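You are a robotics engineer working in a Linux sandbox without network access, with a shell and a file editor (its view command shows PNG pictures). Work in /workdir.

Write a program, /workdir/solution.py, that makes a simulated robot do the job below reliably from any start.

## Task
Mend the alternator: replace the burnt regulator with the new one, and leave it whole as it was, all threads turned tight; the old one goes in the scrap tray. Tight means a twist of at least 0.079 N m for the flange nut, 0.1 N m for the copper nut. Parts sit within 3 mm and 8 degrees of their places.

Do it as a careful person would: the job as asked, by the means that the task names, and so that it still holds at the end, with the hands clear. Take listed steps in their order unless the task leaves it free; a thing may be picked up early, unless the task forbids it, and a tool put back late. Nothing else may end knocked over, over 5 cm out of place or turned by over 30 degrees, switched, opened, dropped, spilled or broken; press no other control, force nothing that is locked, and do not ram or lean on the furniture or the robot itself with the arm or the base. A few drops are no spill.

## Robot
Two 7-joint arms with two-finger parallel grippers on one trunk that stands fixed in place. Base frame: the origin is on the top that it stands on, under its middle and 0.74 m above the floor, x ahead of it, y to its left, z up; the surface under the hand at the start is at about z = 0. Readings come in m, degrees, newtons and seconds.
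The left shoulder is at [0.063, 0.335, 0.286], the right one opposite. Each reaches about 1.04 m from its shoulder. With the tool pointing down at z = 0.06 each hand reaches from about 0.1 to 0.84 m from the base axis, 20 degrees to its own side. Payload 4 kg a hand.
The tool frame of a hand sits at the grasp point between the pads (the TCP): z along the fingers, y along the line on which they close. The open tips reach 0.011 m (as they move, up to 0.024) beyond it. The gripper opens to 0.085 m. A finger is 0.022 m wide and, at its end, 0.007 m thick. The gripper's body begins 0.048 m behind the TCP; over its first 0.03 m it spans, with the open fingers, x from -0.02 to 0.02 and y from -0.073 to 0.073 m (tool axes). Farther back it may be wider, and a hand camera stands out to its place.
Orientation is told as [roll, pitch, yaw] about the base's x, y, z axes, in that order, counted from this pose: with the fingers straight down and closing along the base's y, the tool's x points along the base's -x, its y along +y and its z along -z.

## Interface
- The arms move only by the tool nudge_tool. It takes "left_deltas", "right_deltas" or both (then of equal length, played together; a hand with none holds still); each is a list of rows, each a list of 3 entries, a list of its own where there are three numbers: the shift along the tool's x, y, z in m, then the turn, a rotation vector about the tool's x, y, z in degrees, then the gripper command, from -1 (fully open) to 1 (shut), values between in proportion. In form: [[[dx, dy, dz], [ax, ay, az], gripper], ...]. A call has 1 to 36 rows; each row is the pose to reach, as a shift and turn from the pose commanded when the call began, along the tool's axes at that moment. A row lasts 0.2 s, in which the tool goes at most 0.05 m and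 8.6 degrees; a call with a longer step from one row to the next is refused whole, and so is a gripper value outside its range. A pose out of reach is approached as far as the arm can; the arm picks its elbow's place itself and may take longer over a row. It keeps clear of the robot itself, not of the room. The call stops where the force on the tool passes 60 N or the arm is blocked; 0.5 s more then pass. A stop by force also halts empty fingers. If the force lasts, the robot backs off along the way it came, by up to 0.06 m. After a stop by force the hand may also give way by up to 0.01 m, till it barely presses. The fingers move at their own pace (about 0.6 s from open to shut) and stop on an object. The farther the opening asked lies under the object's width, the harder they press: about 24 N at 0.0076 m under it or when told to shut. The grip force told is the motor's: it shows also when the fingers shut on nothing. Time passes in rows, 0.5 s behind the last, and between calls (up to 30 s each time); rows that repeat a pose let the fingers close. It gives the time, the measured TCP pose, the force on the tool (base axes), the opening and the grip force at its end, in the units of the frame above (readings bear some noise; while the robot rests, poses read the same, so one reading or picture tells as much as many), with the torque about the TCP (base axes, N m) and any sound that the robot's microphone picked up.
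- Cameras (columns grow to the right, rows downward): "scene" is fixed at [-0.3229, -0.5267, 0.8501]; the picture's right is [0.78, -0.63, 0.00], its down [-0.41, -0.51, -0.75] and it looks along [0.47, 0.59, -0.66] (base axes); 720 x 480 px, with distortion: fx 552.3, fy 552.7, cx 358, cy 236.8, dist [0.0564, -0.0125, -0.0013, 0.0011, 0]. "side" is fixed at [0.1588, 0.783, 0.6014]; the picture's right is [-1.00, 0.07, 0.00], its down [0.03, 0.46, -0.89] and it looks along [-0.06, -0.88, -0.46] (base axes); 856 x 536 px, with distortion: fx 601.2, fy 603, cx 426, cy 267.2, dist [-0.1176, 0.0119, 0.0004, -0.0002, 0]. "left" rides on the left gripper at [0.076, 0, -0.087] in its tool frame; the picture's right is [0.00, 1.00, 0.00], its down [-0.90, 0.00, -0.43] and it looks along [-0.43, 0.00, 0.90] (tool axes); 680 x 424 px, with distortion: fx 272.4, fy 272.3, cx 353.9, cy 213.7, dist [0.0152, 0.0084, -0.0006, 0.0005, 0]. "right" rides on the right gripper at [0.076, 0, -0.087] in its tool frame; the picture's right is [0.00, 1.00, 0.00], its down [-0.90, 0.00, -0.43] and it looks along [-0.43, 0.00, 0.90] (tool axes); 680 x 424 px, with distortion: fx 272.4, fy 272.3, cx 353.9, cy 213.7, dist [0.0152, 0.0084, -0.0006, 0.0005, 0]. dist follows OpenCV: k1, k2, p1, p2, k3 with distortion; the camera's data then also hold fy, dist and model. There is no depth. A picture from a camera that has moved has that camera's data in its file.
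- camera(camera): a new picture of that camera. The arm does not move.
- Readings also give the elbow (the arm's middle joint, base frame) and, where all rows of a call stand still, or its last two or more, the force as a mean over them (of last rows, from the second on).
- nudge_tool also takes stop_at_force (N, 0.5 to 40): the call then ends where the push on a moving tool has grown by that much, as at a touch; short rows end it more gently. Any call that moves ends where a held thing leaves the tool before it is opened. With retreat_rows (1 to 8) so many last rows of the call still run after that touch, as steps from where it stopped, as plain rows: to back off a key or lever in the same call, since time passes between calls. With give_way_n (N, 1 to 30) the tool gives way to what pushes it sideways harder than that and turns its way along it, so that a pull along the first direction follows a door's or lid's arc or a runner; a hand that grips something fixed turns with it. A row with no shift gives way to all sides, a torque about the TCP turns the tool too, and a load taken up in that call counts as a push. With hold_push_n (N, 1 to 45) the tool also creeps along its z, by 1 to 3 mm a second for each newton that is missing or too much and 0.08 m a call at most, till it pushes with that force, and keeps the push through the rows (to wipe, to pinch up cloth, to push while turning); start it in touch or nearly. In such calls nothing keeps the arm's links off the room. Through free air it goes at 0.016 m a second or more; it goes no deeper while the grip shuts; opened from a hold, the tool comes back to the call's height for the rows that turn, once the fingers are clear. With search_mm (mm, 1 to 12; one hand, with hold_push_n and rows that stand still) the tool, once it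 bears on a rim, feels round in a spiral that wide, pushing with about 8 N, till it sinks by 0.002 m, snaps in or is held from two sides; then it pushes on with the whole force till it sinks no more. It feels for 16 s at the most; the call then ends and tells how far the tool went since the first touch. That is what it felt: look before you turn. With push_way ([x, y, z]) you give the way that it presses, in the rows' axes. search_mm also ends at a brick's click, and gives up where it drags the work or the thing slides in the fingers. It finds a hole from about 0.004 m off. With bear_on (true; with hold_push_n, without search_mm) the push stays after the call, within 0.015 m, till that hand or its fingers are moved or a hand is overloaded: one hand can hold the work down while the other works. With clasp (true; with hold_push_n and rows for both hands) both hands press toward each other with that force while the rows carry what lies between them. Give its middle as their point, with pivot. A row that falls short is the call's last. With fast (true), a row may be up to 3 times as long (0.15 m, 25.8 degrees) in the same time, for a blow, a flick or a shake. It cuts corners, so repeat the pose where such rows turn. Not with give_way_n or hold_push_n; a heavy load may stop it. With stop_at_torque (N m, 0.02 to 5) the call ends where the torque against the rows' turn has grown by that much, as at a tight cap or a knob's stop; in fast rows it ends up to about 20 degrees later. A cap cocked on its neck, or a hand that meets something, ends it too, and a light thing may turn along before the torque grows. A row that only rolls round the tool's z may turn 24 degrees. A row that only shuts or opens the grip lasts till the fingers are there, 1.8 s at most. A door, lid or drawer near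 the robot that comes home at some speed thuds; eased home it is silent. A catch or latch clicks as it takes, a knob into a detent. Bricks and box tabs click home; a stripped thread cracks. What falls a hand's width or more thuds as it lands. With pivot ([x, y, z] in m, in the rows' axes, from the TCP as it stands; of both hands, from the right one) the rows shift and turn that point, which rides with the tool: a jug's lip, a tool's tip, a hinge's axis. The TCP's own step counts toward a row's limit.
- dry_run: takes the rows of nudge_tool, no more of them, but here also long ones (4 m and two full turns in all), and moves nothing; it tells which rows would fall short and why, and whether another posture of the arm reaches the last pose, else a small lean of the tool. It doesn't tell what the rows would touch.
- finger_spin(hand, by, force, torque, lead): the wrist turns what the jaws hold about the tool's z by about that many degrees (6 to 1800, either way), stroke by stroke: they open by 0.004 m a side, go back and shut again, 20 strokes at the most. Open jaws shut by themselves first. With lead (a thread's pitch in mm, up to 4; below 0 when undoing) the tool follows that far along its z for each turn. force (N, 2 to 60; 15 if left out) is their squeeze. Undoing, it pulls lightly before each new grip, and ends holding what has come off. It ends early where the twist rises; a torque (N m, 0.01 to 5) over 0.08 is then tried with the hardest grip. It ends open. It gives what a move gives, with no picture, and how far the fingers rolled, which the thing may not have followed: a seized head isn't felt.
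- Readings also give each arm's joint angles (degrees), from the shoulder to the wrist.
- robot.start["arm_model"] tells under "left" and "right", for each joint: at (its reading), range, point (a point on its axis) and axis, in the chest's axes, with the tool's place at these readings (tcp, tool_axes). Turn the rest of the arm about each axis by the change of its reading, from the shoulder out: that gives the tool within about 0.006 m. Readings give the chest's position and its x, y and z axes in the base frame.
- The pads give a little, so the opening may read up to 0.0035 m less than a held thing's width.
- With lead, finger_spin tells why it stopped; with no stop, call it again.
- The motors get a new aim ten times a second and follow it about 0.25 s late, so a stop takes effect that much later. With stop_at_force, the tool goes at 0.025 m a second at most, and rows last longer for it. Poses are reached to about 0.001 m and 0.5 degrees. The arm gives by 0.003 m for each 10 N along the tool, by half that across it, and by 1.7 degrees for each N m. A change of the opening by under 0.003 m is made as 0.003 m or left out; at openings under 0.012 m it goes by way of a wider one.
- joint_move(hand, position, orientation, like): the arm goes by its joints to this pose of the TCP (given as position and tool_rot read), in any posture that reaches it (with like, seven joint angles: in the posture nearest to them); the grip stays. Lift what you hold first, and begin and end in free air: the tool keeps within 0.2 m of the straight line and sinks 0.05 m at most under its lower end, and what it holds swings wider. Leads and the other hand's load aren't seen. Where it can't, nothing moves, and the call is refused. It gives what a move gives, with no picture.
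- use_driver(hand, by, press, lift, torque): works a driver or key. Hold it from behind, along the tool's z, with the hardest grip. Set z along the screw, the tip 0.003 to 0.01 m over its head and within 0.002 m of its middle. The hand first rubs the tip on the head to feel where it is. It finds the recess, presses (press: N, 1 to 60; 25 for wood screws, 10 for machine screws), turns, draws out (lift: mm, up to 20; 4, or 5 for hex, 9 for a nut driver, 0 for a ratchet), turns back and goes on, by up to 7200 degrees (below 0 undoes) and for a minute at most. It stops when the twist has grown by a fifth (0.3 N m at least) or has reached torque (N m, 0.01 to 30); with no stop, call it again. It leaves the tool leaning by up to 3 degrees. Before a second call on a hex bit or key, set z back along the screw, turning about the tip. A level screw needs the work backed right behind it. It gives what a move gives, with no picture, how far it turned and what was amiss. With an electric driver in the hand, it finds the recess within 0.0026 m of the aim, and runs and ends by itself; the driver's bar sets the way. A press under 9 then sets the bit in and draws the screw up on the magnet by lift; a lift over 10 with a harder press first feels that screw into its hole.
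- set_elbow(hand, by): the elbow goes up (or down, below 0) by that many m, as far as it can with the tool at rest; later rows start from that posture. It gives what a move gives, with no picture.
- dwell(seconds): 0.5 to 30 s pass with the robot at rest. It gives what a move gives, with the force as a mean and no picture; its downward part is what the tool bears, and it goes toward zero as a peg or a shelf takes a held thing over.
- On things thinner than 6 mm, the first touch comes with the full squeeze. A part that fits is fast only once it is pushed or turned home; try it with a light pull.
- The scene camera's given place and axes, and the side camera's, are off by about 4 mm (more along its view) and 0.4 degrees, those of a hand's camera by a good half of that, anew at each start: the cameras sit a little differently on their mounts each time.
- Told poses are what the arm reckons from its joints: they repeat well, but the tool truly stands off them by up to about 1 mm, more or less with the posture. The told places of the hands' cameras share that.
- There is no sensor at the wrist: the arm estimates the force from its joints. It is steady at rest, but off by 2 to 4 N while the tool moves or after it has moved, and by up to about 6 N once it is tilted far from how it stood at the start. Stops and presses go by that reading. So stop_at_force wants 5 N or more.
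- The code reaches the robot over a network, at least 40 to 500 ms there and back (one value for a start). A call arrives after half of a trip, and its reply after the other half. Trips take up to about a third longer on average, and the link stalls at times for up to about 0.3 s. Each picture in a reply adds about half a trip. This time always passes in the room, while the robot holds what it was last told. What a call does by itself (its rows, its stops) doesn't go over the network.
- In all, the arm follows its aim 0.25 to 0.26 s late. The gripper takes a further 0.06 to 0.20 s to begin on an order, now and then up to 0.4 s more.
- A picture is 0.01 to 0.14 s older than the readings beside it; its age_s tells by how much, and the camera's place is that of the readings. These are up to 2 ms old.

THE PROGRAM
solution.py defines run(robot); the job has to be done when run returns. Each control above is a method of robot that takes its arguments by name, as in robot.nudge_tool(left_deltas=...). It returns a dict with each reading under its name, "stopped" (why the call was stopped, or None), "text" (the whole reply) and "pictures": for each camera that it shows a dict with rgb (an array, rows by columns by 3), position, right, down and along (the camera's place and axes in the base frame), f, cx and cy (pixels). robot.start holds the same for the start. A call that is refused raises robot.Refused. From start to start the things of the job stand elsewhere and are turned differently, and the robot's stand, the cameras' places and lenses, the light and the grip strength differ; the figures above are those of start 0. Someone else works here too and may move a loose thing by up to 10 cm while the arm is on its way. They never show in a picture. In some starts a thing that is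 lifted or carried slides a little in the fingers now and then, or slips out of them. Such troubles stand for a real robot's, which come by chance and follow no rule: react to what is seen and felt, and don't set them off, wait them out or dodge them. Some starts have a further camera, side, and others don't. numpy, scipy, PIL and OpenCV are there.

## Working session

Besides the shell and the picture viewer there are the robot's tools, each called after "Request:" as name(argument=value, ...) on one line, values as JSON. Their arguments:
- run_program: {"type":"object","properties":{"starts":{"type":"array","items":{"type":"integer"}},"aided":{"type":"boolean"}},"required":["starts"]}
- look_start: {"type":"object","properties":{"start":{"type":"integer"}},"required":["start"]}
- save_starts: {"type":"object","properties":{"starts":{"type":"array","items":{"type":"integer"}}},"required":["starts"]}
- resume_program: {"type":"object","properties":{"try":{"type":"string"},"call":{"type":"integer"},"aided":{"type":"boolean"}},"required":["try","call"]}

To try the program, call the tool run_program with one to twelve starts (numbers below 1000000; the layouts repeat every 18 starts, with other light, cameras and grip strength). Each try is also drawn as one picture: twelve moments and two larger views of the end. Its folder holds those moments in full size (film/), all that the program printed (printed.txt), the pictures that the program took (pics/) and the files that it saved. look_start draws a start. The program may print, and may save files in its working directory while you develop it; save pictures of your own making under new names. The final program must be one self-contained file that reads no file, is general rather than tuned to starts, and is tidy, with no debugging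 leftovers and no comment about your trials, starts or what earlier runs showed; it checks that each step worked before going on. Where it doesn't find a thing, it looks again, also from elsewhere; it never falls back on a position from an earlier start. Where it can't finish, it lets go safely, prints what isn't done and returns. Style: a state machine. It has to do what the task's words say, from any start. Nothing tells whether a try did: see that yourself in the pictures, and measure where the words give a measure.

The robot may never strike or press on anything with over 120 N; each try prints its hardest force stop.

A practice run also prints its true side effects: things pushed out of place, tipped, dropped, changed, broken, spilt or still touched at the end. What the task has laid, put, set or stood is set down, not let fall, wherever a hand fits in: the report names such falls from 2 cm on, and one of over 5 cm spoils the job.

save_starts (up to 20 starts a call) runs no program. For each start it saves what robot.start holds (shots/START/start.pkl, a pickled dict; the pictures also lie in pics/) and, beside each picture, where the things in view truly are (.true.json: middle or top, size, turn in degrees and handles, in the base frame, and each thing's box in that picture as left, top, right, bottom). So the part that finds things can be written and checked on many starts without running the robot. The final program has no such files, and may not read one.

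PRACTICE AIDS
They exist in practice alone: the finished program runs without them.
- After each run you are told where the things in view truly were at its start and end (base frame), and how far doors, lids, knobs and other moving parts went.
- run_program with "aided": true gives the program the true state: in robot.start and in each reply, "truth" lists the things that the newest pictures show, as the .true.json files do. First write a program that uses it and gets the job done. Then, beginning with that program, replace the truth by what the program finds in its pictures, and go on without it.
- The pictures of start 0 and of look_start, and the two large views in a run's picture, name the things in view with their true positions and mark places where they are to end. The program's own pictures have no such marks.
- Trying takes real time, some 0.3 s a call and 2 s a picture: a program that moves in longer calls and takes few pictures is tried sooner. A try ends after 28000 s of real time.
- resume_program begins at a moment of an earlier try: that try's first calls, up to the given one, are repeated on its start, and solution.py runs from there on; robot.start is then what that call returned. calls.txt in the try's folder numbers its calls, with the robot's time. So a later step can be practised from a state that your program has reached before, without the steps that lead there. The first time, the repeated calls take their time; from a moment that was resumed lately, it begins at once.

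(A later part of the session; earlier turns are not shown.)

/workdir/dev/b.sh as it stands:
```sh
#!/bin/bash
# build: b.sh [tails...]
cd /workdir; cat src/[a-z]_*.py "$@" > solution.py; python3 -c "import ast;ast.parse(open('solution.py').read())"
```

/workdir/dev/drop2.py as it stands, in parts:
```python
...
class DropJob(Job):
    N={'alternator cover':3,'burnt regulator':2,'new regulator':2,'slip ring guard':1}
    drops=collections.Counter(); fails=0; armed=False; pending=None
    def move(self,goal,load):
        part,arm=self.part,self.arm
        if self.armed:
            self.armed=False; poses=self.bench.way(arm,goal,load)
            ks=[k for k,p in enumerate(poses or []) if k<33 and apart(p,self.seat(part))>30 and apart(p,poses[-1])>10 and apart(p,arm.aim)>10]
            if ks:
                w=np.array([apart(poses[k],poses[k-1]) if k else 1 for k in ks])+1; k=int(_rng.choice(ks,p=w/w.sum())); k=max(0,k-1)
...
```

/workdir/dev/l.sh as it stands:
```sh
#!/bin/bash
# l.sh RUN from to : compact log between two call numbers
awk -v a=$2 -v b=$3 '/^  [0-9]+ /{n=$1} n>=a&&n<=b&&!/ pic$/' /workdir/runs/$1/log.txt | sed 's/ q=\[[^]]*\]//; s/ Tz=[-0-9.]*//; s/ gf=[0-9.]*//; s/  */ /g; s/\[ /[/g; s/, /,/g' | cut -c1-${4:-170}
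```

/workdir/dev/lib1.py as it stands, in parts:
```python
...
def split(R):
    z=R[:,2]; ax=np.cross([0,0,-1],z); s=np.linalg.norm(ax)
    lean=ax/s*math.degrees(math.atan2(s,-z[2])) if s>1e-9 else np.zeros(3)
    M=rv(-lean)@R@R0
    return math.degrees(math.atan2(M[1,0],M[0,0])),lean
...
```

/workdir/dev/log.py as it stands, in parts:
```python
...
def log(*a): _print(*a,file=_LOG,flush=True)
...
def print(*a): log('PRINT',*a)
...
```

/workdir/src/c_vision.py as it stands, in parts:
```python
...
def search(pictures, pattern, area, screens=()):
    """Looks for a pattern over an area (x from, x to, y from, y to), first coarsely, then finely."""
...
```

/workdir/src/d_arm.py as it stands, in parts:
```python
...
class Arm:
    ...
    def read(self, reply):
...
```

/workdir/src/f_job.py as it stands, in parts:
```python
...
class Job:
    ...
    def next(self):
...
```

Request:
run_program(starts=[123,126,129], aided=true)

```text
start 123: the program ran to its end; ended at 588 s after 401 calls; force stops 0; side effects: al regulator is still touched; picture: runs/037_start123/film.png
truly, at the start (base frame, m): new regulator middle [0.084, -0.097, 0.012], turned -74.0 degrees; alternator cover middle [0.2, 0.12, 0.153], turned -90.0 degrees; insulating bush middle [0.235, 0.15, 0.167], turned -90.0 degrees; flange nut middle [0.174, 0.16, 0.165], turned -90.0 degrees; flange nut middle [0.174, 0.08, 0.165], turned -90.0 degrees; copper nut middle [0.235, 0.15, 0.177], turned -90.0 degrees; burnt regulator middle [0.167, 0.12, 0.146], turned -90.0 degrees; scrap top [0.234, -0.102, 0.004], turned -125.0 degrees; alternator leaflet middle [0.453, 0.245, 0.133], turned -88.0 degrees; bearing cap middle [0.435, -0.21, 0.01], turned -92.0 degrees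; scrap tray middle [0.234, -0.102, 0.015], turned -125.0 degrees
truly, at the end (base frame, m): new regulator middle [0.469, -0.067, 0.032], turned -59.0 degrees; alternator cover middle [0.2, 0.12, 0.153], turned -90.0 degrees; insulating bush middle [0.235, 0.15, 0.167], turned -90.0 degrees; flange nut middle [0.174, 0.16, 0.165], turned -90.0 degrees; flange nut middle [0.174, 0.08, 0.165], turned -90.0 degrees; copper nut middle [0.235, 0.15, 0.177], turned -90.0 degrees; burnt regulator middle [0.167, 0.12, 0.146], turned -90.0 degrees; scrap top [0.234, -0.102, 0.004], turned -125.0 degrees; bearing cap middle [0.435, -0.21, 0.01], turned -92.0 degrees; scrap tray middle [0.234, -0.102, 0.015], turned -125.0 degrees; alternator leaflet middle [0.453, 0.245, 0.133], turned -88.0 degrees; clear lid middle [0.24, -0.445, 0.032], turned -90.0 degrees; fuse board leaflet middle [0.474, -0.7, 0.133], turned -90.0 degrees; black relay middle [0.105, -0.51, 0.026], turned -90.0 degrees; grey relay middle [0.105, -0.45, 0.026], turned -90.0 degrees
end PICK_UP new regulator 588

start 126: the program ran to its end; ended at 475 s after 198 calls; force stops 0; side effects: al regulator is still touched; picture: runs/037_start126/film.png
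truly, at the start (base frame, m): new regulator middle [0.009, -0.135, 0.012], turned 38.0 degrees; alternator cover middle [0.15, 0.07, 0.153], turned -90.0 degrees; insulating bush middle [0.185, 0.1, 0.167], turned -90.0 degrees; flange nut middle [0.124, 0.11, 0.165], turned -90.0 degrees; flange nut middle [0.124, 0.03, 0.165], turned -90.0 degrees; copper nut middle [0.185, 0.1, 0.177], turned -90.0 degrees; burnt regulator middle [0.117, 0.07, 0.146], turned -90.0 degrees; scrap top [0.154, -0.165, 0.004], turned -100.0 degrees; alternator leaflet middle [0.423, 0.047, 0.133], turned -106.0 degrees; bearing cap middle [0.385, -0.26, 0.01], turned -92.0 degrees
truly, at the end (base frame, m): new regulator middle [0.375, 0.407, 0.032], turned -13.0 degrees; alternator cover middle [0.15, 0.07, 0.153], turned -90.0 degrees; insulating bush middle [0.185, 0.1, 0.167], turned -90.0 degrees; flange nut middle [0.124, 0.11, 0.165], turned -90.0 degrees; flange nut middle [0.124, 0.03, 0.165], turned -90.0 degrees; copper nut middle [0.185, 0.1, 0.177], turned -90.0 degrees; burnt regulator middle [0.117, 0.07, 0.146], turned -90.0 degrees; scrap top [0.154, -0.165, 0.004], turned -100.0 degrees; alternator leaflet middle [0.423, 0.047, 0.133], turned -106.0 degrees; camshaft rest middle [0.273, 0.745, 0.02], turned 0.0 degrees; camshaft middle [0.218, 0.745, 0.041], turned 0.0 degrees; clear lid middle [0.19, -0.495, 0.032], turned -90.0 degrees; fuse board leaflet middle [0.424, -0.75, 0.133], turned -90.0 degrees
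end PUT_ASIDE new regulator 475

start 129: the program ran to its end; ended at 591 s after 259 calls; force stops 0; side effects: al regulator is still touched; picture: runs/037_start129/film.png
truly, at the start (base frame, m): new regulator middle [0.028, -0.14, 0.012], turned 155.0 degrees; alternator cover middle [0.2, 0.12, 0.153], turned -90.0 degrees; insulating bush middle [0.235, 0.15, 0.167], turned -90.0 degrees; flange nut middle [0.174, 0.16, 0.165], turned -90.0 degrees; flange nut middle [0.174, 0.08, 0.165], turned -90.0 degrees; copper nut middle [0.235, 0.15, 0.177], turned -90.0 degrees; burnt regulator middle [0.167, 0.12, 0.146], turned -90.0 degrees; scrap top [0.237, -0.097, 0.004], turned -100.0 degrees; alternator leaflet middle [0.462, 0.085, 0.133], turned -81.0 degrees; scrap tray middle [0.237, -0.097, 0.015], turned -100.0 degrees; bearing cap middle [0.435, -0.21, 0.01], turned -92.0 degrees
truly, at the end (base frame, m): new regulator middle [0.373, -0.278, 0.032], turned -105.0 degrees; alternator cover middle [0.2, 0.12, 0.153], turned -90.0 degrees; insulating bush middle [0.235, 0.15, 0.167], turned -90.0 degrees; flange nut middle [0.174, 0.16, 0.165], turned -90.0 degrees; flange nut middle [0.174, 0.08, 0.165], turned -90.0 degrees; copper nut middle [0.235, 0.15, 0.177], turned -90.0 degrees; burnt regulator middle [0.167, 0.12, 0.146], turned -90.0 degrees; scrap top [0.237, -0.097, 0.004], turned -100.0 degrees; bearing cap middle [0.435, -0.21, 0.01], turned -92.0 degrees; clear lid middle [0.24, -0.445, 0.032], turned -90.0 degrees; scrap tray middle [0.237, -0.097, 0.015], turned -100.0 degrees; grey relay middle [0.105, -0.45, 0.026], turned -90.0 degrees; black relay middle [0.105, -0.51, 0.026], turned -90.0 degrees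; relay block middle [0.075, -0.48, 0.009], turned -90.0 degrees; green relay middle [0.045, -0.45, 0.026], turned -90.0 degrees; alternator leaflet middle [0.462, 0.085, 0.133], turned -81.0 degrees
end PUT_ASIDE new regulator 591
```

```bash
cd /workdir && python3 dev/ds.py 037; grep -h DROP runs/037_*/log.txt; dev/l.sh 037_start123 40 130 | grep -v "^ [0-9]" | cut -c1-200 | head -50
```

```text
== start123
< < < < < < < < < < < < < < < < < < < < < OK 
 new regulator {90:1.38 (452,-78,0) T90 d1} < TURN {0.0:1.55 (473,-65,0) T0 d5} <
== start126
< OK 
 new regulator {90:1.38 (370,402,0) T90 d1} < TURN {0.0:1.46 (375,410,0) T0 d5} < OK 
 new regulator {90:1.41 (369,404,0) T90 d1} < TURN {0.0:1.44 (376,412,0) T0 d5} < OK
== start129
< < OK 
 new regulator {90:1.26 (337,-277,0) T90 d1} < < TURN {0.0:1.4 (380,-279,0) T0 d7} < OK 
 new regulator {90:1.24 (336,-276,0) T90 d1} < < TURN {0.0:1.44 (379,-280,0) T0 d7} < OK
DROP new regulator [448. -80.   0.  30.] ([0.452, -0.077, 0.023], 90)
DROP new regulator [368. 400.   0.  75.] ([0.369, 0.403, 0.023], 90)
DROP new regulator [368. 400.   0.  75.] ([0.369, 0.405, 0.023], 90)
DROP new regulator [ 336. -272.    0.  -90.] ([0.337, -0.276, 0.023], 90)
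DROP new regulator [ 336. -272.    0.  -90.] ([0.336, -0.275, 0.023], 90)
 sight new regulator 0.0 1.59 vs guess [1.1 0.2 0. 0. 0. 0.2] vs true [-0.2 -0.9 0. 0.2] tilt 0
STATE PICK_UP new regulator 0.0 call 41 t 75 cpu 13
 sight new regulator 0.0 1.57 vs guess [0. -0.1 0. 0. 0. 0. ] vs true [-0.3 -1. 0. 0.2] tilt 0
STATE PUT_ASIDE new regulator 0.0 call 49 t 86 cpu 14
 sight new regulator 0.0 1.55 vs guess [1.3 -0. 0. 0. 0. 0.1] vs true [-0.6 -1.3 0. -0.1] tilt 0
STATE PICK_UP new regulator 0.0 call 55 t 93 cpu 14
 sight new regulator 0.0 1.58 vs guess [-0.1 0. 0. 0. 0. 0. ] vs true [-0.6 -1.2 0. -0.1] tilt 0
STATE PUT_ASIDE new regulator 0.0 call 63 t 103 cpu 14
 sight new regulator 0.0 1.57 vs guess [1.5 -0.1 0. 0. 0. -0. ] vs true [-0.8 -1.4 0. 0.3] tilt 0
STATE PICK_UP new regulator 0.0 call 69 t 110 cpu 14
 sight new regulator 0.0 1.56 vs guess [0.1 -0.2 0. 0. 0. -0.1] vs true [-0.9 -1.5 0. 0.2] tilt 0
STATE PUT_ASIDE new regulator 0.0 call 77 t 120 cpu 15
 sight new regulator 0.0 1.56 vs guess [1.3 -0.1 0. 0. 0. 0.3] vs true [-0.6 -1.6 0. 0.2] tilt 0
STATE PICK_UP new regulator 0.0 call 83 t 127 cpu 15
 sight new regulator 0.0 1.57 vs guess [-0.3 0. 0. 0. 0. 0.1] vs true [-0.7 -1.3 0. 0.3] tilt 0
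STATE PUT_ASIDE new regulator 0.0 call 91 t 137 cpu 16
 sight new regulator 0.0 1.56 vs guess [0.8 0.3 0. 0. 0. -0. ] vs true [0.1 -1.1 0. -0.1] tilt 0
STATE PICK_UP new regulator 0.0 call 97 t 144 cpu 16
 sight new regulator 0.0 1.57 vs guess [0. -0. 0. 0. 0. 0.] vs true [0.1 -1.2 0. -0.1] tilt 0
STATE PUT_ASIDE new regulator 0.0 call 105 t 154 cpu 16
 sight new regulator 0.0 1.61 vs guess [1.2 0.4 0. 0. 0. 0.1] vs true [-0.5 -1.1 0. 0. ] tilt 0
STATE PICK_UP new regulator 0.0 call 111 t 161 cpu 16
 sight new regulator 0.0 1.57 vs guess [-0. 0.1 0. 0. 0. -0. ] vs true [-0.4 -1.1 0. 0. ] tilt 0
STATE PUT_ASIDE new regulator 0.0 call 119 t 171 cpu 17
 sight new regulator 0.0 1.58 vs guess [0.9 0.2 0. 0. 0. 0.6] vs true [-0.6 -1.5 0. 0.4] tilt 0
STATE PICK_UP new regulator 0.0 call 125 t 178 cpu 17
 sight new regulator 0.0 1.55 vs guess [0.1 -0.1 0. 0. 0. 0. ] vs true [-0.7 -1.6 0. 0.4] tilt 0
```

```bash
cd /workdir && sed -i "s/N={'alternator cover':3,'burnt regulator':2,'new regulator':2,'slip ring guard':1}/N={'alternator cover':1,'burnt regulator':2,'new regulator':2,'slip ring guard':1,'copper nut':1,'flange nut':1}/" dev/drop2.py && dev/b.sh dev/log.py dev/drop2.py
```

```text
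(no output)
```

Request:
run_program(starts=[124,125,127,128,129,130], aided=true)

```text
start 124: the program ran to its end; ended at 3315 s after 1185 calls; force stops 0; side effects: al cover was dropped, not set down; al burnt was dropped, not set down; picture: runs/038_start124/film.png
truly, at the start (base frame, m): new regulator middle [0.252, 0.059, 0.012], turned 74.0 degrees; alternator cover middle [0.15, 0.07, 0.153], turned -90.0 degrees; insulating bush middle [0.185, 0.1, 0.167], turned -90.0 degrees; flange nut middle [0.124, 0.11, 0.165], turned -90.0 degrees; flange nut middle [0.124, 0.03, 0.165], turned -90.0 degrees; copper nut middle [0.185, 0.1, 0.177], turned -90.0 degrees; burnt regulator middle [0.117, 0.07, 0.146], turned -90.0 degrees; scrap top [0.206, -0.132, 0.004], turned -105.0 degrees; alternator leaflet middle [0.439, 0.004, 0.133], turned -88.0 degrees; bearing cap middle [0.385, -0.26, 0.01], turned -92.0 degrees; scrap tray middle [0.206, -0.132, 0.015], turned -105.0 degrees
truly, at the end (base frame, m): new regulator middle [0.252, 0.06, 0.012], turned 74.0 degrees; slip ring guard middle [0.387, 0.414, 0.012], turned -27.0 degrees; alternator cover middle [0.283, 0.016, 0.026], turned -168.0 degrees; insulating bush middle [0.089, -0.088, 0.006], turned -48.0 degrees; flange nut middle [0.077, -0.139, 0.004], turned 29.0 degrees; flange nut middle [0.068, -0.189, 0.004], turned 90.0 degrees; copper nut middle [0.311, -0.009, 0.005], turned -30.0 degrees; burnt regulator middle [0.257, -0.059, 0.012], turned 172.0 degrees; scrap top [0.205, -0.151, 0.004], turned -110.0 degrees; alternator leaflet middle [0.443, 0.003, 0.133], turned -89.0 degrees; scrap tray middle [0.205, -0.151, 0.015], turned -110.0 degrees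; clear lid middle [0.19, -0.495, 0.032], turned -90.0 degrees; fuse board leaflet middle [0.424, -0.75, 0.133], turned -90.0 degrees
end SEARCH new regulator 3314

start 125: the program ran to its end; ended at 3830 s after 1243 calls; force stops 0; side effects: al regulator on the floor; al burnt on the floor; al burnt was dropped, not set down; picture: runs/038_start125/film.png
truly, at the start (base frame, m): new regulator middle [0.05, -0.12, 0.012], turned -113.0 degrees; alternator cover middle [0.2, 0.02, 0.153], turned -90.0 degrees; insulating bush middle [0.235, 0.05, 0.167], turned -90.0 degrees; flange nut middle [0.174, 0.06, 0.165], turned -90.0 degrees; flange nut middle [0.174, -0.02, 0.165], turned -90.0 degrees; copper nut middle [0.235, 0.05, 0.177], turned -90.0 degrees; burnt regulator middle [0.167, 0.02, 0.146], turned -90.0 degrees; scrap top [0.196, -0.183, 0.004], turned -173.0 degrees; alternator leaflet middle [0.45, -0.021, 0.133], turned -74.0 degrees
truly, at the end (base frame, m): new regulator middle [-0.717, -0.522, -0.728], turned -175.0 degrees; alternator cover middle [0.417, 0.32, 0.024], turned -30.0 degrees; insulating bush middle [0.264, 0.163, 0.006], turned -75.0 degrees; flange nut middle [0.198, -0.291, 0.006], turned -171.0 degrees; flange nut middle [0.284, -0.149, 0.004], turned 53.0 degrees; copper nut middle [0.32, -0.116, 0.005], turned -2.0 degrees; scrap top [0.196, -0.183, 0.004], turned -173.0 degrees; alternator leaflet middle [0.45, -0.021, 0.133], turned -74.0 degrees; scrap tray middle [0.196, -0.183, 0.015], turned -173.0 degrees; bearing cap middle [0.435, -0.31, 0.01], turned -92.0 degrees; clear lid middle [0.24, -0.545, 0.032], turned -90.0 degrees; grey relay middle [0.105, -0.55, 0.026], turned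 -90.0 degrees; black relay middle [0.105, -0.61, 0.026], turned -90.0 degrees
end SEARCH new regulator 3830

start 127: the program ran to its end; ended at 5982 s after 2144 calls; force stops 0; side effects: none; picture: runs/038_start127/film.png
truly, at the start (base frame, m): new regulator middle [0.085, -0.047, 0.012], turned 88.0 degrees; slip ring guard middle [0.198, 0.12, 0.146], turned -90.0 degrees; alternator cover middle [0.2, 0.12, 0.153], turned -90.0 degrees; insulating bush middle [0.235, 0.15, 0.167], turned -90.0 degrees; flange nut middle [0.174, 0.16, 0.165], turned -90.0 degrees; flange nut middle [0.174, 0.08, 0.165], turned -90.0 degrees; copper nut middle [0.235, 0.15, 0.177], turned -90.0 degrees; burnt regulator middle [0.167, 0.12, 0.146], turned -90.0 degrees; scrap top [0.235, -0.103, 0.004], turned -80.0 degrees; alternator leaflet middle [0.458, 0.039, 0.133], turned -80.0 degrees; bearing cap middle [0.435, -0.21, 0.01], turned -92.0 degrees
truly, at the end (base frame, m): new regulator middle [0.064, 0.061, 0.025], turned -131.0 degrees; slip ring guard middle [0.198, 0.12, 0.146], turned -90.0 degrees; alternator cover middle [0.2, 0.12, 0.153], turned -90.0 degrees; insulating bush middle [0.235, 0.15, 0.167], turned -117.0 degrees; flange nut middle [0.059, -0.128, 0.004], turned 149.0 degrees; flange nut middle [0.236, -0.005, 0.004], turned 127.0 degrees; copper nut middle [0.222, 0.126, 0.166], turned 68.0 degrees; burnt regulator middle [0.167, 0.12, 0.146], turned -90.0 degrees; scrap top [0.235, -0.103, 0.004], turned -80.0 degrees; scrap tray middle [0.235, -0.103, 0.015], turned -80.0 degrees; alternator leaflet middle [0.464, 0.04, 0.133], turned -81.0 degrees; clear lid middle [0.24, -0.445, 0.032], turned -90.0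 degrees; fuse board leaflet middle [0.474, -0.7, 0.133], turned -90.0 degrees; black relay middle [0.105, -0.51, 0.026], turned -90.0 degrees; grey relay middle [0.105, -0.45, 0.026], turned -90.0 degrees
end NEXT new regulator 5982

start 128: the program ran to its end; ended at 5927 s after 2580 calls; force stops 0; side effects: al regulator is still touched; al burnt was dropped, not set down; al regulator was dropped, not set down; al cover was dropped, not set down; picture: runs/038_start128/film.png
truly, at the start (base frame, m): new regulator middle [0.062, 0.169, 0.012], turned -63.0 degrees; alternator cover middle [0.2, 0.12, 0.153], turned -90.0 degrees; insulating bush middle [0.235, 0.15, 0.167], turned -90.0 degrees; flange nut middle [0.174, 0.16, 0.165], turned -90.0 degrees; flange nut middle [0.174, 0.08, 0.165], turned -90.0 degrees; copper nut middle [0.235, 0.15, 0.177], turned -90.0 degrees; burnt regulator middle [0.167, 0.12, 0.146], turned -90.0 degrees; scrap top [0.136, -0.122, 0.004], turned -73.0 degrees; alternator leaflet middle [0.438, 0.127, 0.133], turned -98.0 degrees; bearing cap middle [0.435, -0.21, 0.01], turned -92.0 degrees; scrap tray middle [0.136, -0.122, 0.015], turned -73.0 degrees
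truly, at the end (base frame, m): new regulator middle [0.296, -0.094, 0.032], turned 149.0 degrees; slip ring guard middle [0.386, -0.145, 0.012], turned 165.0 degrees; alternator cover middle [0.219, -0.267, 0.024], turned -105.0 degrees; insulating bush middle [0.217, -0.015, 0.006], turned -133.0 degrees; flange nut middle [0.266, 0.167, 0.01], turned 128.0 degrees; flange nut middle [0.211, -0.305, 0.036], turned 176.0 degrees; copper nut middle [0.235, 0.499, 0.005], turned 27.0 degrees; burnt regulator middle [0.062, 0.033, 0.012], turned -83.0 degrees; scrap top [0.117, -0.136, 0.004], turned -70.0 degrees; bearing cap middle [0.435, -0.21, 0.01], turned -92.0 degrees; scrap tray middle [0.117, -0.136, 0.015], turned -70.0 degrees; alternator leaflet middle [0.441, 0.13, 0.133], turned -98.0 degrees; clear lid middle [0.24, -0.445, 0.032], turned -90.0 degrees; fuse board leaflet middle [0.474, -0.7, 0.133], turned -90.0 degrees; grey relay middle [0.105, -0.45, 0.026], turned -90.0 degrees; black relay middle [0.105, -0.51, 0.026], turned -90.0 degrees
end PICK_UP new regulator 5927

start 129: the program ran to its end; ended at 1921 s after 838 calls; force stops 0; side effects: al burnt was dropped, not set down; al regulator was dropped, not set down; al cover was dropped, not set down; picture: runs/038_start129/film.png
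truly, at the start (base frame, m): new regulator middle [0.028, -0.14, 0.012], turned 155.0 degrees; alternator cover middle [0.2, 0.12, 0.153], turned -90.0 degrees; insulating bush middle [0.235, 0.15, 0.167], turned -90.0 degrees; flange nut middle [0.174, 0.16, 0.165], turned -90.0 degrees; flange nut middle [0.174, 0.08, 0.165], turned -90.0 degrees; copper nut middle [0.235, 0.15, 0.177], turned -90.0 degrees; burnt regulator middle [0.167, 0.12, 0.146], turned -90.0 degrees; scrap top [0.237, -0.097, 0.004], turned -100.0 degrees; alternator leaflet middle [0.462, 0.085, 0.133], turned -81.0 degrees; scrap tray middle [0.237, -0.097, 0.015], turned -100.0 degrees; bearing cap middle [0.435, -0.21, 0.01], turned -92.0 degrees
truly, at the end (base frame, m): new regulator middle [0.059, -0.208, 0.012], turned -14.0 degrees; alternator cover middle [0.208, -0.267, 0.024], turned -120.0 degrees; insulating bush middle [0.32, 0.048, 0.006], turned -90.0 degrees; flange nut middle [0.17, -0.002, 0.006], turned 152.0 degrees; flange nut middle [0.139, -0.216, 0.004], turned -104.0 degrees; copper nut middle [0.176, 0.04, 0.011], turned -98.0 degrees; burnt regulator middle [0.235, -0.105, 0.016], turned 66.0 degrees; scrap top [0.237, -0.097, 0.004], turned -100.0 degrees; scrap tray middle [0.237, -0.097, 0.015], turned -100.0 degrees; green relay middle [0.045, -0.45, 0.026], turned -90.0 degrees; grey relay middle [0.105, -0.45, 0.026], turned -90.0 degrees; relay block middle [0.075, -0.48, 0.009], turned -90.0 degrees; black relay middle [0.045, -0.51, 0.026], turned -90.0 degrees; clear lid middle [0.24, -0.445, 0.032], turned -90.0 degrees; black relay middle [0.105, -0.51, 0.026], turned -90.0 degrees; bearing cap middle [0.435, -0.21, 0.01], turned -92.0 degrees
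end TURN_OVER new regulator 1921

start 130: the program ran to its end; ended at 3211 s after 1270 calls; force stops 0; side effects: none; picture: runs/038_start130/film.png
truly, at the start (base frame, m): new regulator middle [0.053, -0.154, 0.012], turned 113.0 degrees; alternator cover middle [0.2, 0.12, 0.153], turned -90.0 degrees; insulating bush middle [0.235, 0.15, 0.167], turned -90.0 degrees; flange nut middle [0.174, 0.16, 0.165], turned -90.0 degrees; flange nut middle [0.174, 0.08, 0.165], turned -90.0 degrees; copper nut middle [0.235, 0.15, 0.177], turned -90.0 degrees; burnt regulator middle [0.167, 0.12, 0.146], turned -90.0 degrees; scrap top [0.186, -0.1, 0.004], turned -90.0 degrees; alternator leaflet middle [0.435, 0.202, 0.133], turned -91.0 degrees
truly, at the end (base frame, m): new regulator middle [0.145, -0.051, 0.027], turned -152.0 degrees; slip ring guard middle [0.399, -0.066, 0.012], turned -150.0 degrees; alternator cover middle [0.395, -0.304, 0.024], turned -105.0 degrees; insulating bush middle [0.52, -0.072, 0.006], turned -90.0 degrees; flange nut middle [0.058, -0.11, 0.004], turned -39.0 degrees; flange nut middle [0.131, -0.187, 0.008], turned -28.0 degrees; copper nut middle [0.289, -0.015, 0.005], turned 12.0 degrees; burnt regulator middle [0.132, -0.125, 0.016], turned -78.0 degrees; scrap top [0.138, -0.123, 0.004], turned -68.0 degrees; scrap tray middle [0.138, -0.123, 0.015], turned -68.0 degrees; bearing cap middle [0.435, -0.21, 0.01], turned -92.0 degrees; alternator leaflet middle [0.44, 0.203, 0.133], turned -90.0 degrees; clear lid middle [0.24, -0.445, 0.032], turned -90.0 degrees; grey relay middle [0.105, -0.45, 0.026], turned -90.0 degrees; fuse board leaflet middle [0.474, -0.7, 0.133], turned -90.0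 degrees; green relay middle [0.045, -0.45, 0.026], turned -90.0 degrees
end SEARCH new regulator 3211
```

```bash
cd /workdir && python3 dev/ds.py 038; grep -c Traceback runs/038_*/log.txt
```

```text
== start124

 copper nut @61 {180:1.84 (247,142,0) T180 d1} < < TURN {104:1.66 (471,428,0) T97 d1} < TURN {0.0:1.77 (473,418,0) T0 d0} < OK 
 flange nut @236 {0.0:1.64 (100,56,161) T0 d0} < OK 
 flange nut @308 OK 
 alternator cov @348 {180:1.59 (484,395,0) T180 d1} < HAND !for it on the table !for it on the table !for it on the table !for it on the table !for it on the table !for it on the table !for it on the table LOST-alternator@386 
 slip ring guar @399 {90:1.15 (129,232,0) T180 d5} < !fingers have not taken it {90:1.0 (125,205,0) T180 d7} < !fingers have not taken it {180:1.27 (101,215,0) T180 d1} < !clear way for the arm {180:1.05 (100,216,0) T180 d0} < !slipped out of the fingers {180:1.3 (113,225,0) T180 d1} < < TURN {90:1.38 (391,418,0) T90 d1} < TURN LOST-slip@768 {0.0:1.31 (388,417,0) T0 d3} 
 burnt regulato @779 {0.0:1.35 (271,-91,29) T0 d7} < OK 
 burnt regulato @835 {90:0.95 (200,71,46) T53 d142} < !hand can get at it {0.0:1.27 (234,-76,24) T53 d13} < !fingers have not taken it {0.0:1.17 (256,-68,-1) T0 d8} < !the fingers have met something {0.0:1.09 (256,-67,-2) T0 d6} < !the fingers have met something {90:1.03 (190,40,26) T0 d120} < !hand can get at it LOST-burnt@1119 {90:0.95 (225,95,24) T0 d157} < !is not where it was !is not to be found LOST-new@1183
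== start125

 copper nut @60 OK 
 flange nut @128 {180:0.98 (213,137,0) T105 d4} < TURN !room to turn it over !where it was set down {104:1.02 (57,-211,0) T96 d4} < < TURN !room to turn it over < !it is not seen clearly {180:1.01 (319,-69,0) T96 d3} < !fingers have not taken it LOST-flange@341 {0.0:0.9 (319,-71,0) T103 d2} 
 flange nut @377 {104:1.04 (318,-71,0) T103 d2} < TURN !room to turn it over < TURN !room to turn it over < TURN !room to turn it over < !fingers have not taken it {104:0.86 (318,-73,0) T103 d1} < < TURN !room to turn it over LOST-flange@537 
 alternator cov @548 {0.0:1.55 (458,345,0) T0 d2} < OK 
 slip ring guar @597 !is not to be found LOST-slip@755 {90:0.67 (219,130,0) T?} 
 burnt regulato @766 {90:0.96 (239,-28,61) T0 d263} < !hand can get at it {90:1.04 (232,-39,51) T0 d251} < !hand can get at it {90:0.95 (246,-29,31) T0 d268} < !hand can get at it !is not to be found LOST-burnt@1156 < 
 new regulator @1168 !is not to be found LOST-new@1238
== start127

 copper nut @61 {0.0:1.78 (232,132,161) T0 d3} < !fingers have not taken it {0.0:1.43 (231,132,161) T0 d2} < !fingers have not taken it {0.0:1.86 (219,135,161) T0 d3} < !fingers have not taken it {0.0:1.51 (232,125,161) T0 d3} < !fingers have not taken it {0.0:1.39 (226,130,161) T0 d3} < !fingers have not taken it LOST-copper@263 {180:1.44 (228,126,161) T0 d4} !the fingers have met something !the fingers have met something !the fingers have met something !the fingers have met something !the fingers have met something !the fingers have met something !the fingers have met something !the fingers have met something !the fingers have met something LOST-insulating@332 
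 flange nut @368 OK 
 flange nut @440 {104:0.85 (115,-51,0) T0 d95} < !hand can get at it {0.0:1.51 (240,-5,0) T0 d4} < !hand can get at it {0.0:0.82 (239,-4,0) T0 d3} < !hand can get at it {104:0.81 (329,173,0) T0 d201} < !clear way for the arm {180:0.85 (237,-5,0) T0 d1} < !hand can get at it !is not to be found LOST-flange@944 {104:0.2 (61,121,0) T0 d216} !the fingers have met something !the fingers have met something !the fingers have met something !the fingers have met something !the fingers have met something !the fingers have met something !the fingers have met something !the fingers have met something !the fingers have met something LOST-alternator@1013 !the fingers have met something {90:1.16 (288,-366,0) T0 d494} < !is not where it was {90:0.97 (288,-366,0) T0 d494} < !is not where it was {61:0.78 (185,-373,0) T0 d493} < !is not where it was {61:0.82 (128,-321,0) T0 d447} < !is not where it was {61:0.89 (287,-371,0) T0 d499} < !is not where it was {0.0:0.76 (285,-369,0) T0 d497} !the fingers have met something {90:1.0 (232,32,22) T0 d109} < !is not where it was {90:1.0 (272,109,13) T0 d106} < !fingers have not taken it LOST-burnt@1687 < 
 new regulator @1699 {0.0:1.43 (132,24,6) T18 d10} < < OK 
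 new regulator @1753 {90:1.11 (73,65,-18) T90 d8} < !is not where it was {90:1.02 (69,42,14) T90 d18} < !fingers have not taken it {90:0.98 (58,51,0) T90 d12} < !is not where it was {90:0.96 (88,75,13) T90 d28} < !is not where it was {90:0.98 (69,66,0) T90 d7} < !is not where it was LOST-new@2138
== start128

 copper nut @62 {104:1.84 (434,-159,0) T105 d2} < < TURN {180:1.94 (320,474,0) T0 d2} < !fingers have not taken it {180:1.93 (313,469,0) T0 d3} < !fingers have not taken it {0.0:1.46 (311,469,0) T0 d3} < !is not where it was !is not to be found LOST-copper@315 
 flange nut @362 {0.0:1.39 (271,169,12) T0 d5} < !clear way for the arm {104:0.84 (86,186,0) T0 d181} < !hand can get at it {104:1.46 (41,155,0) T0 d153} < !hand can get at it {104:0.8 (38,159,0) T0 d157} < !hand can get at it {104:0.85 (72,141,0) T0 d196} < !hand can get at it !is not to be found LOST-flange@1066 {104:0.2 (71,49,0) T0 d108} 
 flange nut @1102 {104:1.17 (182,80,161) T96 d1} < !it is not seen clearly {104:0.84 (25,54,0) T96 d159} < !is not where it was {104:1.51 (41,155,0) T0 d225} < !hand can get at it {104:1.37 (40,156,0) T0 d226} < !hand can get at it !is not to be found LOST-flange@1668 {104:0.2 (275,-21,0) T0 d188} 
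 alternator cov @1679 {0.0:1.48 (262,-108,0) T0 d1} < OK 
 slip ring guar @1723 {90:1.56 (303,-139,0) T90 d3} < < TURN {0.0:1.91 (321,467,0) T0 d4} < OK 
 burnt regulato @1820 {0.0:1.4 (57,98,0) T0 d8} < < OK 
 burnt regulato @1874 {90:1.0 (78,34,7) T168 d14} < !fingers have not taken it {90:0.98 (78,0,26) T168 d37} < !is not where it was {180:0.96 (61,37,-3) T168 d4} < !it does not come off {90:1.09 (77,41,8) T180 d17} < !is not where it was {90:1.02 (76,0,27) T180 d36} < !hand can get at it LOST-burnt@2440 {180:0.96 (61,35,-4) T180 d2} < < 
 new regulator @2473 {0.0:1.07 (229,-164,16) T38 d11} < < OK 
 new regulator @2551 {0.0:1.42 (293,-98,0) T0 d5} < OK
== start129

 copper nut @61 {0.0:1.69 (177,36,12) T0 d4} < !hand can get at it {0.0:1.47 (177,36,12) T0 d4} < !hand can get at it !is not to be found LOST-copper@248 {104:0.88 (180,37,12) T0 d5} 
 flange nut @295 {0.0:1.4 (133,-23,0) T0 d1} < OK 
 flange nut @364 {0.0:1.59 (124,-41,0) T0 d1} < < OK 
 alternator cov @425 {0.0:1.54 (341,-156,16) T15 d6} < OK 
 slip ring guar @475 {90:1.41 (375,-229,0) T90 d0} < < TURN {0.0:1.88 (337,482,0) T0 d3} < OK 
 burnt regulato @578 {90:0.96 (276,136,25) T180 d276} < !is not where it was {180:1.23 (332,-135,0) T180 d1} < OK < 
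 new regulator @682 {0.0:1.43 (91,-7,0) T0 d6} < < OK 
 new regulator @727 {180:1.09 (55,-41,0) T168 d2} < < TURN !room to turn it over < TURN !room to turn it over < TURN !room to turn it over < TURN !room to turn it over < TURN !room to turn it over LOST-new@836
== start130

 copper nut @61 {0.0:1.63 (266,-60,0) T0 d2} < < OK 
 flange nut @159 {0.0:0.93 (229,3,0) T0 d3} < < OK 
 flange nut @254 {0.0:1.45 (156,-164,4) T0 d1} < !hand can get at it {0.0:1.18 (156,-162,4) T0 d2} < !fingers have not taken it {0.0:1.25 (152,-164,4) T0 d3} < !hand can get at it {104:0.82 (77,-140,0) T0 d47} < !hand can get at it !is not to be found LOST-flange@832 {104:0.21 (73,-11,0) T0 d84} 
 alternator cov @843 {180:1.6 (279,-46,0) T180 d2} < HAND < OK 
 slip ring guar @913 {90:1.16 (344,-141,0) T90 d2} < TURN {0.0:1.27 (415,-51,0) T0 d4} < < OK 
 burnt regulato @1023 {0.0:1.3 (138,3,1) T6 d8} < OK < < 
 new regulator @1091 !is not to be found LOST-new@1268
runs/038_start124/log.txt:0
runs/038_start125/log.txt:0
runs/038_start127/log.txt:0
runs/038_start128/log.txt:0
runs/038_start129/log.txt:0
runs/038_start130/log.txt:0
```

```bash
cd /workdir && python3 - <<'E'
import glob,re
for f in sorted(glob.glob('runs/*/log.txt')):
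    L=open(f).read().split('\n'); drop=False; st=None
    if any(l.startswith(('DROP','TIP')) for l in L): 
        pass
    seen=set(); lastdrop=-99
    for i,l in enumerate(L):
        if l.startswith('STATE'): st=l.split()[1]
        if l.startswith(('DROP','TIP')): seen.add(' '.join(l.split('[')[0].split()[1:]))
        if l.startswith('PRINT') and 'slipped' in l:
            name=l[6:].split(':')[0].split(' it ')[0]
            if name in seen: continue
            seen.add(name)
            note=next((x for x in L[i:i+6] if x.startswith('NOTE')),'')
            mv=[x for x in L[max(0,i-6):i] if re.match(r'  \d+ \[',x)]
            end=[x for x in L if x.startswith('PRINT')][-1][6:50]
            print(f[5:8],f.split('start')[1].split('/')[0],name,st,re.sub(r'\s+',' ',re.search(r'\] . \d+ (\[.*?\])',mv[-1])[1]) if mv else '',note[10:110],'|',end)
E
```

```text
016 47 burnt regulator TAKE_OFF [154.3 119.8 204.3 -0.1]  | The alternator is mended.
024 10 burnt regulator TAKE_OFF [154.4 119.4 186.2 0.1] [([0.167, 0.121, 0.146], -90.0, 0)] | Not done: the copper nut is not in its place
024 82 flange nut TAKE_OFF [ 173.4 158.5 197.1 -115.9] [([0.174, 0.16, 0.168], -117.0, 0), ([0.174, 0.08, 0.165], 49.0, 0)] | The alternator is mended.
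024 85 new regulator PICK_UP [ 100.2 -111.6 44.8 -47.8] [([0.11, -0.122, 0.015], -137.0, 0)] | The alternator is mended.
029 99 alternator cover TAKE_OFF [150.3 69.7 236.4 -75. ] [([0.15, 0.07, 0.153], -91.0, 0)] | The alternator is mended.
030 103 flange nut TAKE_OFF [174.2 109.3 207.6 29.8] [([0.174, 0.11, 0.171], -89.0, 0), ([0.174, 0.03, 0.165], -90.0, 0)] | The alternator is mended.
030 108 burnt regulator TAKE_OFF [104. 69.2 206.2 0.1] [([0.117, 0.07, 0.147], -90.0, 1)] | Not done: the copper nut is not in its place
030 117 insulating bush TAKE_OFF [185.3 99.7 203.5 -60.2] [([0.185, 0.1, 0.167], -88.0, 0)] | Not done: the copper nut is not in its place
035 126 alternator cover TAKE_OFF [149.4 70.6 207. -74.9] [([0.15, 0.07, 0.153], -90.0, 0)] | new regulator scan() takes 3 positional argu
036 126 alternator cover TAKE_OFF [149.9 70.3 214.1 -75.3] [([0.151, 0.07, 0.153], -90.0, 0)] | new regulator: it is not to be found
```

```bash
cd /workdir && for r in 024_start10 030_start108 030_start117; do echo "== $r"; grep "^PRINT" runs/$r/log.txt | cut -c7-90 | uniq -c | head -12; done; echo; for f in runs/0{13,14,16,18,23,24,29,30,33}_*/; do n=$(cat $f/printed.txt $f/log.txt 2>/dev/null | grep -a "slipped\|left the" | head -1 | cut -c1-90); [ -n "$n" ] && echo "$f $n"; done; grep -al "held thing\|leaves the tool\|left the tool" runs/0{13,14,16,18,23,24,29,30,33}_*/calls.txt 2>/dev/null | head -30
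```

```text
== 024_start10
      1 copper nut: the arm has not got there (stopped in row 24 (left hand): the held thing
      1 burnt regulator: it has slipped out of the fingers
      1 alternator cover: it does not sit in its place
      4 copper nut: the fingers have not taken it
      3 copper nut: it is not to be found
      1 copper nut: the fingers have not taken it
      1 Not done: the copper nut is not in its place
== 030_start108
      1 burnt regulator: it has slipped out of the fingers
      1 burnt regulator: the arm has not got there (stopped in row 5 (left hand): the held t
      2 burnt regulator: the fingers have met something
      1 burnt regulator: it is not to be found
      1 Not done: the burnt regulator is not in the scrap tray.
      1 Not done: the new regulator is not in its place.
      1 Not done: the slip ring guard is not in its place.
      1 Not done: the alternator cover is not in its place.
      2 Not done: the flange nut is not in its place.
      1 Not done: the insulating bush is not in its place.
      1 Not done: the copper nut is not in its place.
== 030_start117
      1 insulating bush: it has slipped out of the fingers
      1 slip ring guard: the arm has not got there (stopped in row 13 (left hand): the held 
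      3 slip ring guard: no hand can get at it
      6 slip ring guard: the fingers have met something
      1 slip ring guard: it is not to be found
      1 Not done: the slip ring guard is not in its place.
      1 Not done: the alternator cover is not in its place.
      2 Not done: the flange nut is not in its place.
      1 Not done: the insulating bush is not in its place.
      1 Not done: the copper nut is not in its place.

runs/016_start47/   175 [513] l 11 [154.3 119.8 204.3  -0.1] w=20.0 gf=2.9 F=[0.4, -2.5, -0.1] Tz=0.06 q7=-1
runs/023_start75/   276 [751] l 19 [ 330.3 -266.7  241.7  -59.6] w=0.0 gf=33.8 F=[0.4, 0.0, 2.8] Tz=0.12 q=[
runs/024_start10/   59 [184] l 30 [300.1 -11.  233.5 -80.5] w=0.0 gf=31.8 F=[-1.0, -0.1, 2.0] Tz=-0.07 q=[29
runs/024_start82/ PRINT flange nut: it has slipped out of the fingers
runs/024_start83/   107 [331] l 27 [324.2  85.  233.2 -59.7] w=0.0 gf=30.5 F=[-1.2, 0.8, -0.2] Tz=0.19 q=[-9
runs/024_start84/   190 [496] l 9 [ 193.6 -166.7  166.8  -93.1] w=0.0 gf=20.9 F=[0.4, 0.7, -0.1] Tz=-0.1 q=[
runs/024_start85/ PRINT new regulator: it has slipped out of the fingers
runs/029_start102/   59 [151] l 22 [257.4 126.6 233.6  16.9] w=0.0 gf=33.0 F=[2.1, 0.8, -0.7] Tz=0.05 q=[130,
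runs/029_start96/   111 [300] l 16 [320.2 164.3 192.1 -45.1] w=0.0 gf=19.6 F=[0.9, 1.4, -0.1] Tz=0.02 q=[80,
runs/029_start99/   151 [444] l 14 [150.3  69.7 236.4 -75. ] w=0.0 gf=12.8 F=[-2.3, -0.3, -1.7] Tz=0.08 q=[9
runs/030_start103/   99 [291] l 3 [174.2 109.3 207.6  29.8] w=0.0 gf=15.3 F=[1.3, -0.7, -1.8] Tz=-0.09 q=[41,
runs/030_start104/   59 [174] l 23 [252.1 149.1 234.4   8.7] w=0.0 gf=16.7 F=[-2.0, 0.4, 1.0] Tz=0.11 q=[-58,
runs/030_start108/ PRINT burnt regulator: it has slipped out of the fingers
runs/030_start117/   67 [181] l 8 [185.3  99.7 203.5 -60.2] w=7.5 gf=29.7 F=[0.7, 1.7, -0.5] Tz=-0.35 q=[15, 
runs/030_start120/   176 [308] l 27 [ 95.4 -31.  220.7 -48.6] w=0.0 gf=16.3 F=[0.1, -2.2, -1.0] Tz=-0.05 q=[8
runs/033_start139/ slip ring guard: the arm has not got there (stopped in row 8 (left hand): the held thing l
```

```bash
cd /workdir && cat dev/room.py | head -40; python3 dev/lost.py "038_start127,61,100,copper nut" "038_start127,440,520,flange nut,240,-5" "038_start128,362,420,flange nut,268,168" "038_start128,1102,1140,flange nut,182,80" "038_start129,61,110,copper nut" "038_start130,254,300,flange nut,156,-164" "038_start127,1753,1900,new regulator" "038_start130,1091,1268,new regulator" "038_start128,1874,1990,burnt regulator" "038_start125,128,160,flange nut,213,137"
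```

```text
exec(open('/workdir/dev/h.py').read())
import re
class R:
    start=pickle.load(open('shots/0/start.pkl','rb')); Refused=ValueError
    def dry_run(s,**k): return {'every row is in reach':1}
def job_of(run):
    D=pickle.load(open(run+'/pics.pkl','rb')); fs=sorted(f for f in glob.glob(run+'/pics/*.png') if not os.path.basename(f).startswith('000')); fs.sort(key=lambda f:int(os.path.basename(f).split('_')[0]))
    a=FakeArm(); a.mount=D[0]['mount']; a.mount_error=D[9]['error']
    P=[pic(f,a,d['hand'],d['opening']) for d,f in zip(D[:4],fs)]
    j=Job(R()); j.arm=j.left; j.use=lambda a:setattr(j,'arm',a); b=j.bench; d=D[9]; b.alternator,b.leaflet=d['alt'],d['leaflet']
    b.wall,j.ws=search(P,WALL_PATTERN,(450,800,-5,5),b.landmarks()); b.tray=d['tray']
    m=re.search(r'^SURVEY \[.*?\] \[.*?\] \[.*?\] \[(.*?)\]',open(run+'/log.txt').read(),re.M); j.new.pose=frame(*map(float,m[1].split())); j.new.place=Place.LOOSE
    b.bare=bare_table(P,b.CELLS,b.landmarks())
    for body in b.lying(): b.bare|=body.gap(b.CELLS)<8
    todo=list(j.layers)
    for d in D:
        if d['state']=='PUT_ASIDE' and todo and d['part']==todo[0].name: p=todo.pop(0); p.pose=d['pose']; p.place=Place.LOOSE
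    j.burnt.place=Place.TRAY; j.burnt.pose=raised(b.tray,4); j.P=P
    return j
def draw(j,extra=(),sc=2.2,txt=''):
    b=j.bench; X0,Y0=660,520; H,W=int(760/sc),int(1000/sc); M=np.zeros((H,W,3),np.uint8)
    uv=lambda p:np.c_[(Y0-p[:,1])/sc,(X0-p[:,0])/sc].round().astype(np.int32)
    for u in uv(b.CELLS[b.bare]): cv2.circle(M,tuple(map(int,u)),1,(120,120,120),-1)
    for s in b.obstacles(): cv2.polylines(M,[cv2.convexHull(uv(s.corners))],True,(0,200,255))
    for P in extra: cv2.polylines(M,[cv2.convexHull(uv(P))],True,(0,255,0))
    cv2.putText(M,txt,(3,12),0,.4,(0,255,255)); return M
if __name__=='__main__':
    ims=[]
    for run in sorted(glob.glob('runs/024_*'))[2:11]:
        j=job_of(run); ims.append(draw(j,txt=run[9:]+' %.2f'%j.ws))
    grid(ims,3)
038_start127,61,100,copper nut ([0.229, 0.132, 0.166], 10.0, 0) [(85, 159), (70, 161), (67, 168), (91, 174), (82, 174)]
038_start127,440,520,flange nut,240,-5 ([0.236, -0.005, 0.004], 127.0, 0) [(495, 219), (466, 229), (507, 236), (501, 245), (492, 259)]
038_start128,362,420,flange nut,268,168 ([0.266, 0.167, 0.01], 128.0, 0) [(390, 240), (410, 242), (407, 243), (413, 273), (377, 303)]
038_start128,1102,1140,flange nut,182,80 ([0.182, 0.079, 0.167], 85.0, 96) [(1116, 157), (1108, 162), (1128, 177), (1134, 185)]
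038_start129,61,110,copper nut ([0.176, 0.04, 0.011], -98.0, 0) [(82, 240), (102, 241), (105, 271), (87, 298), (70, 299)]
038_start130,254,300,flange nut,156,-164 ([0.155, -0.164, 0.008], -46.0, 0) [(275, 167), (295, 167), (298, 168), (280, 302), (266, 306)]
038_start127,1753,1900,new regulator ([0.064, 0.061, 0.025], -131.0, 90) [(1815, 174), (1883, 180), (1795, 184), (1856, 184), (1792, 239)]
038_start130,1091,1268,new regulator ([0.145, -0.051, 0.027], -152.0, 104) [(1157, 142), (1235, 143), (1115, 143), (1229, 143), (1151, 143)]
038_start128,1874,1990,burnt regulator ([0.064, 0.034, 0.012], -81.0, 168) [(1895, 258), (1904, 258), (1922, 258), (1913, 290), (1898, 291)]
038_start125,128,160,flange nut,213,137 ([0.217, 0.138, 0.006], -175.0, 105) [(159, 150), (152, 180), (155, 218), (140, 301), (134, 304)]
```

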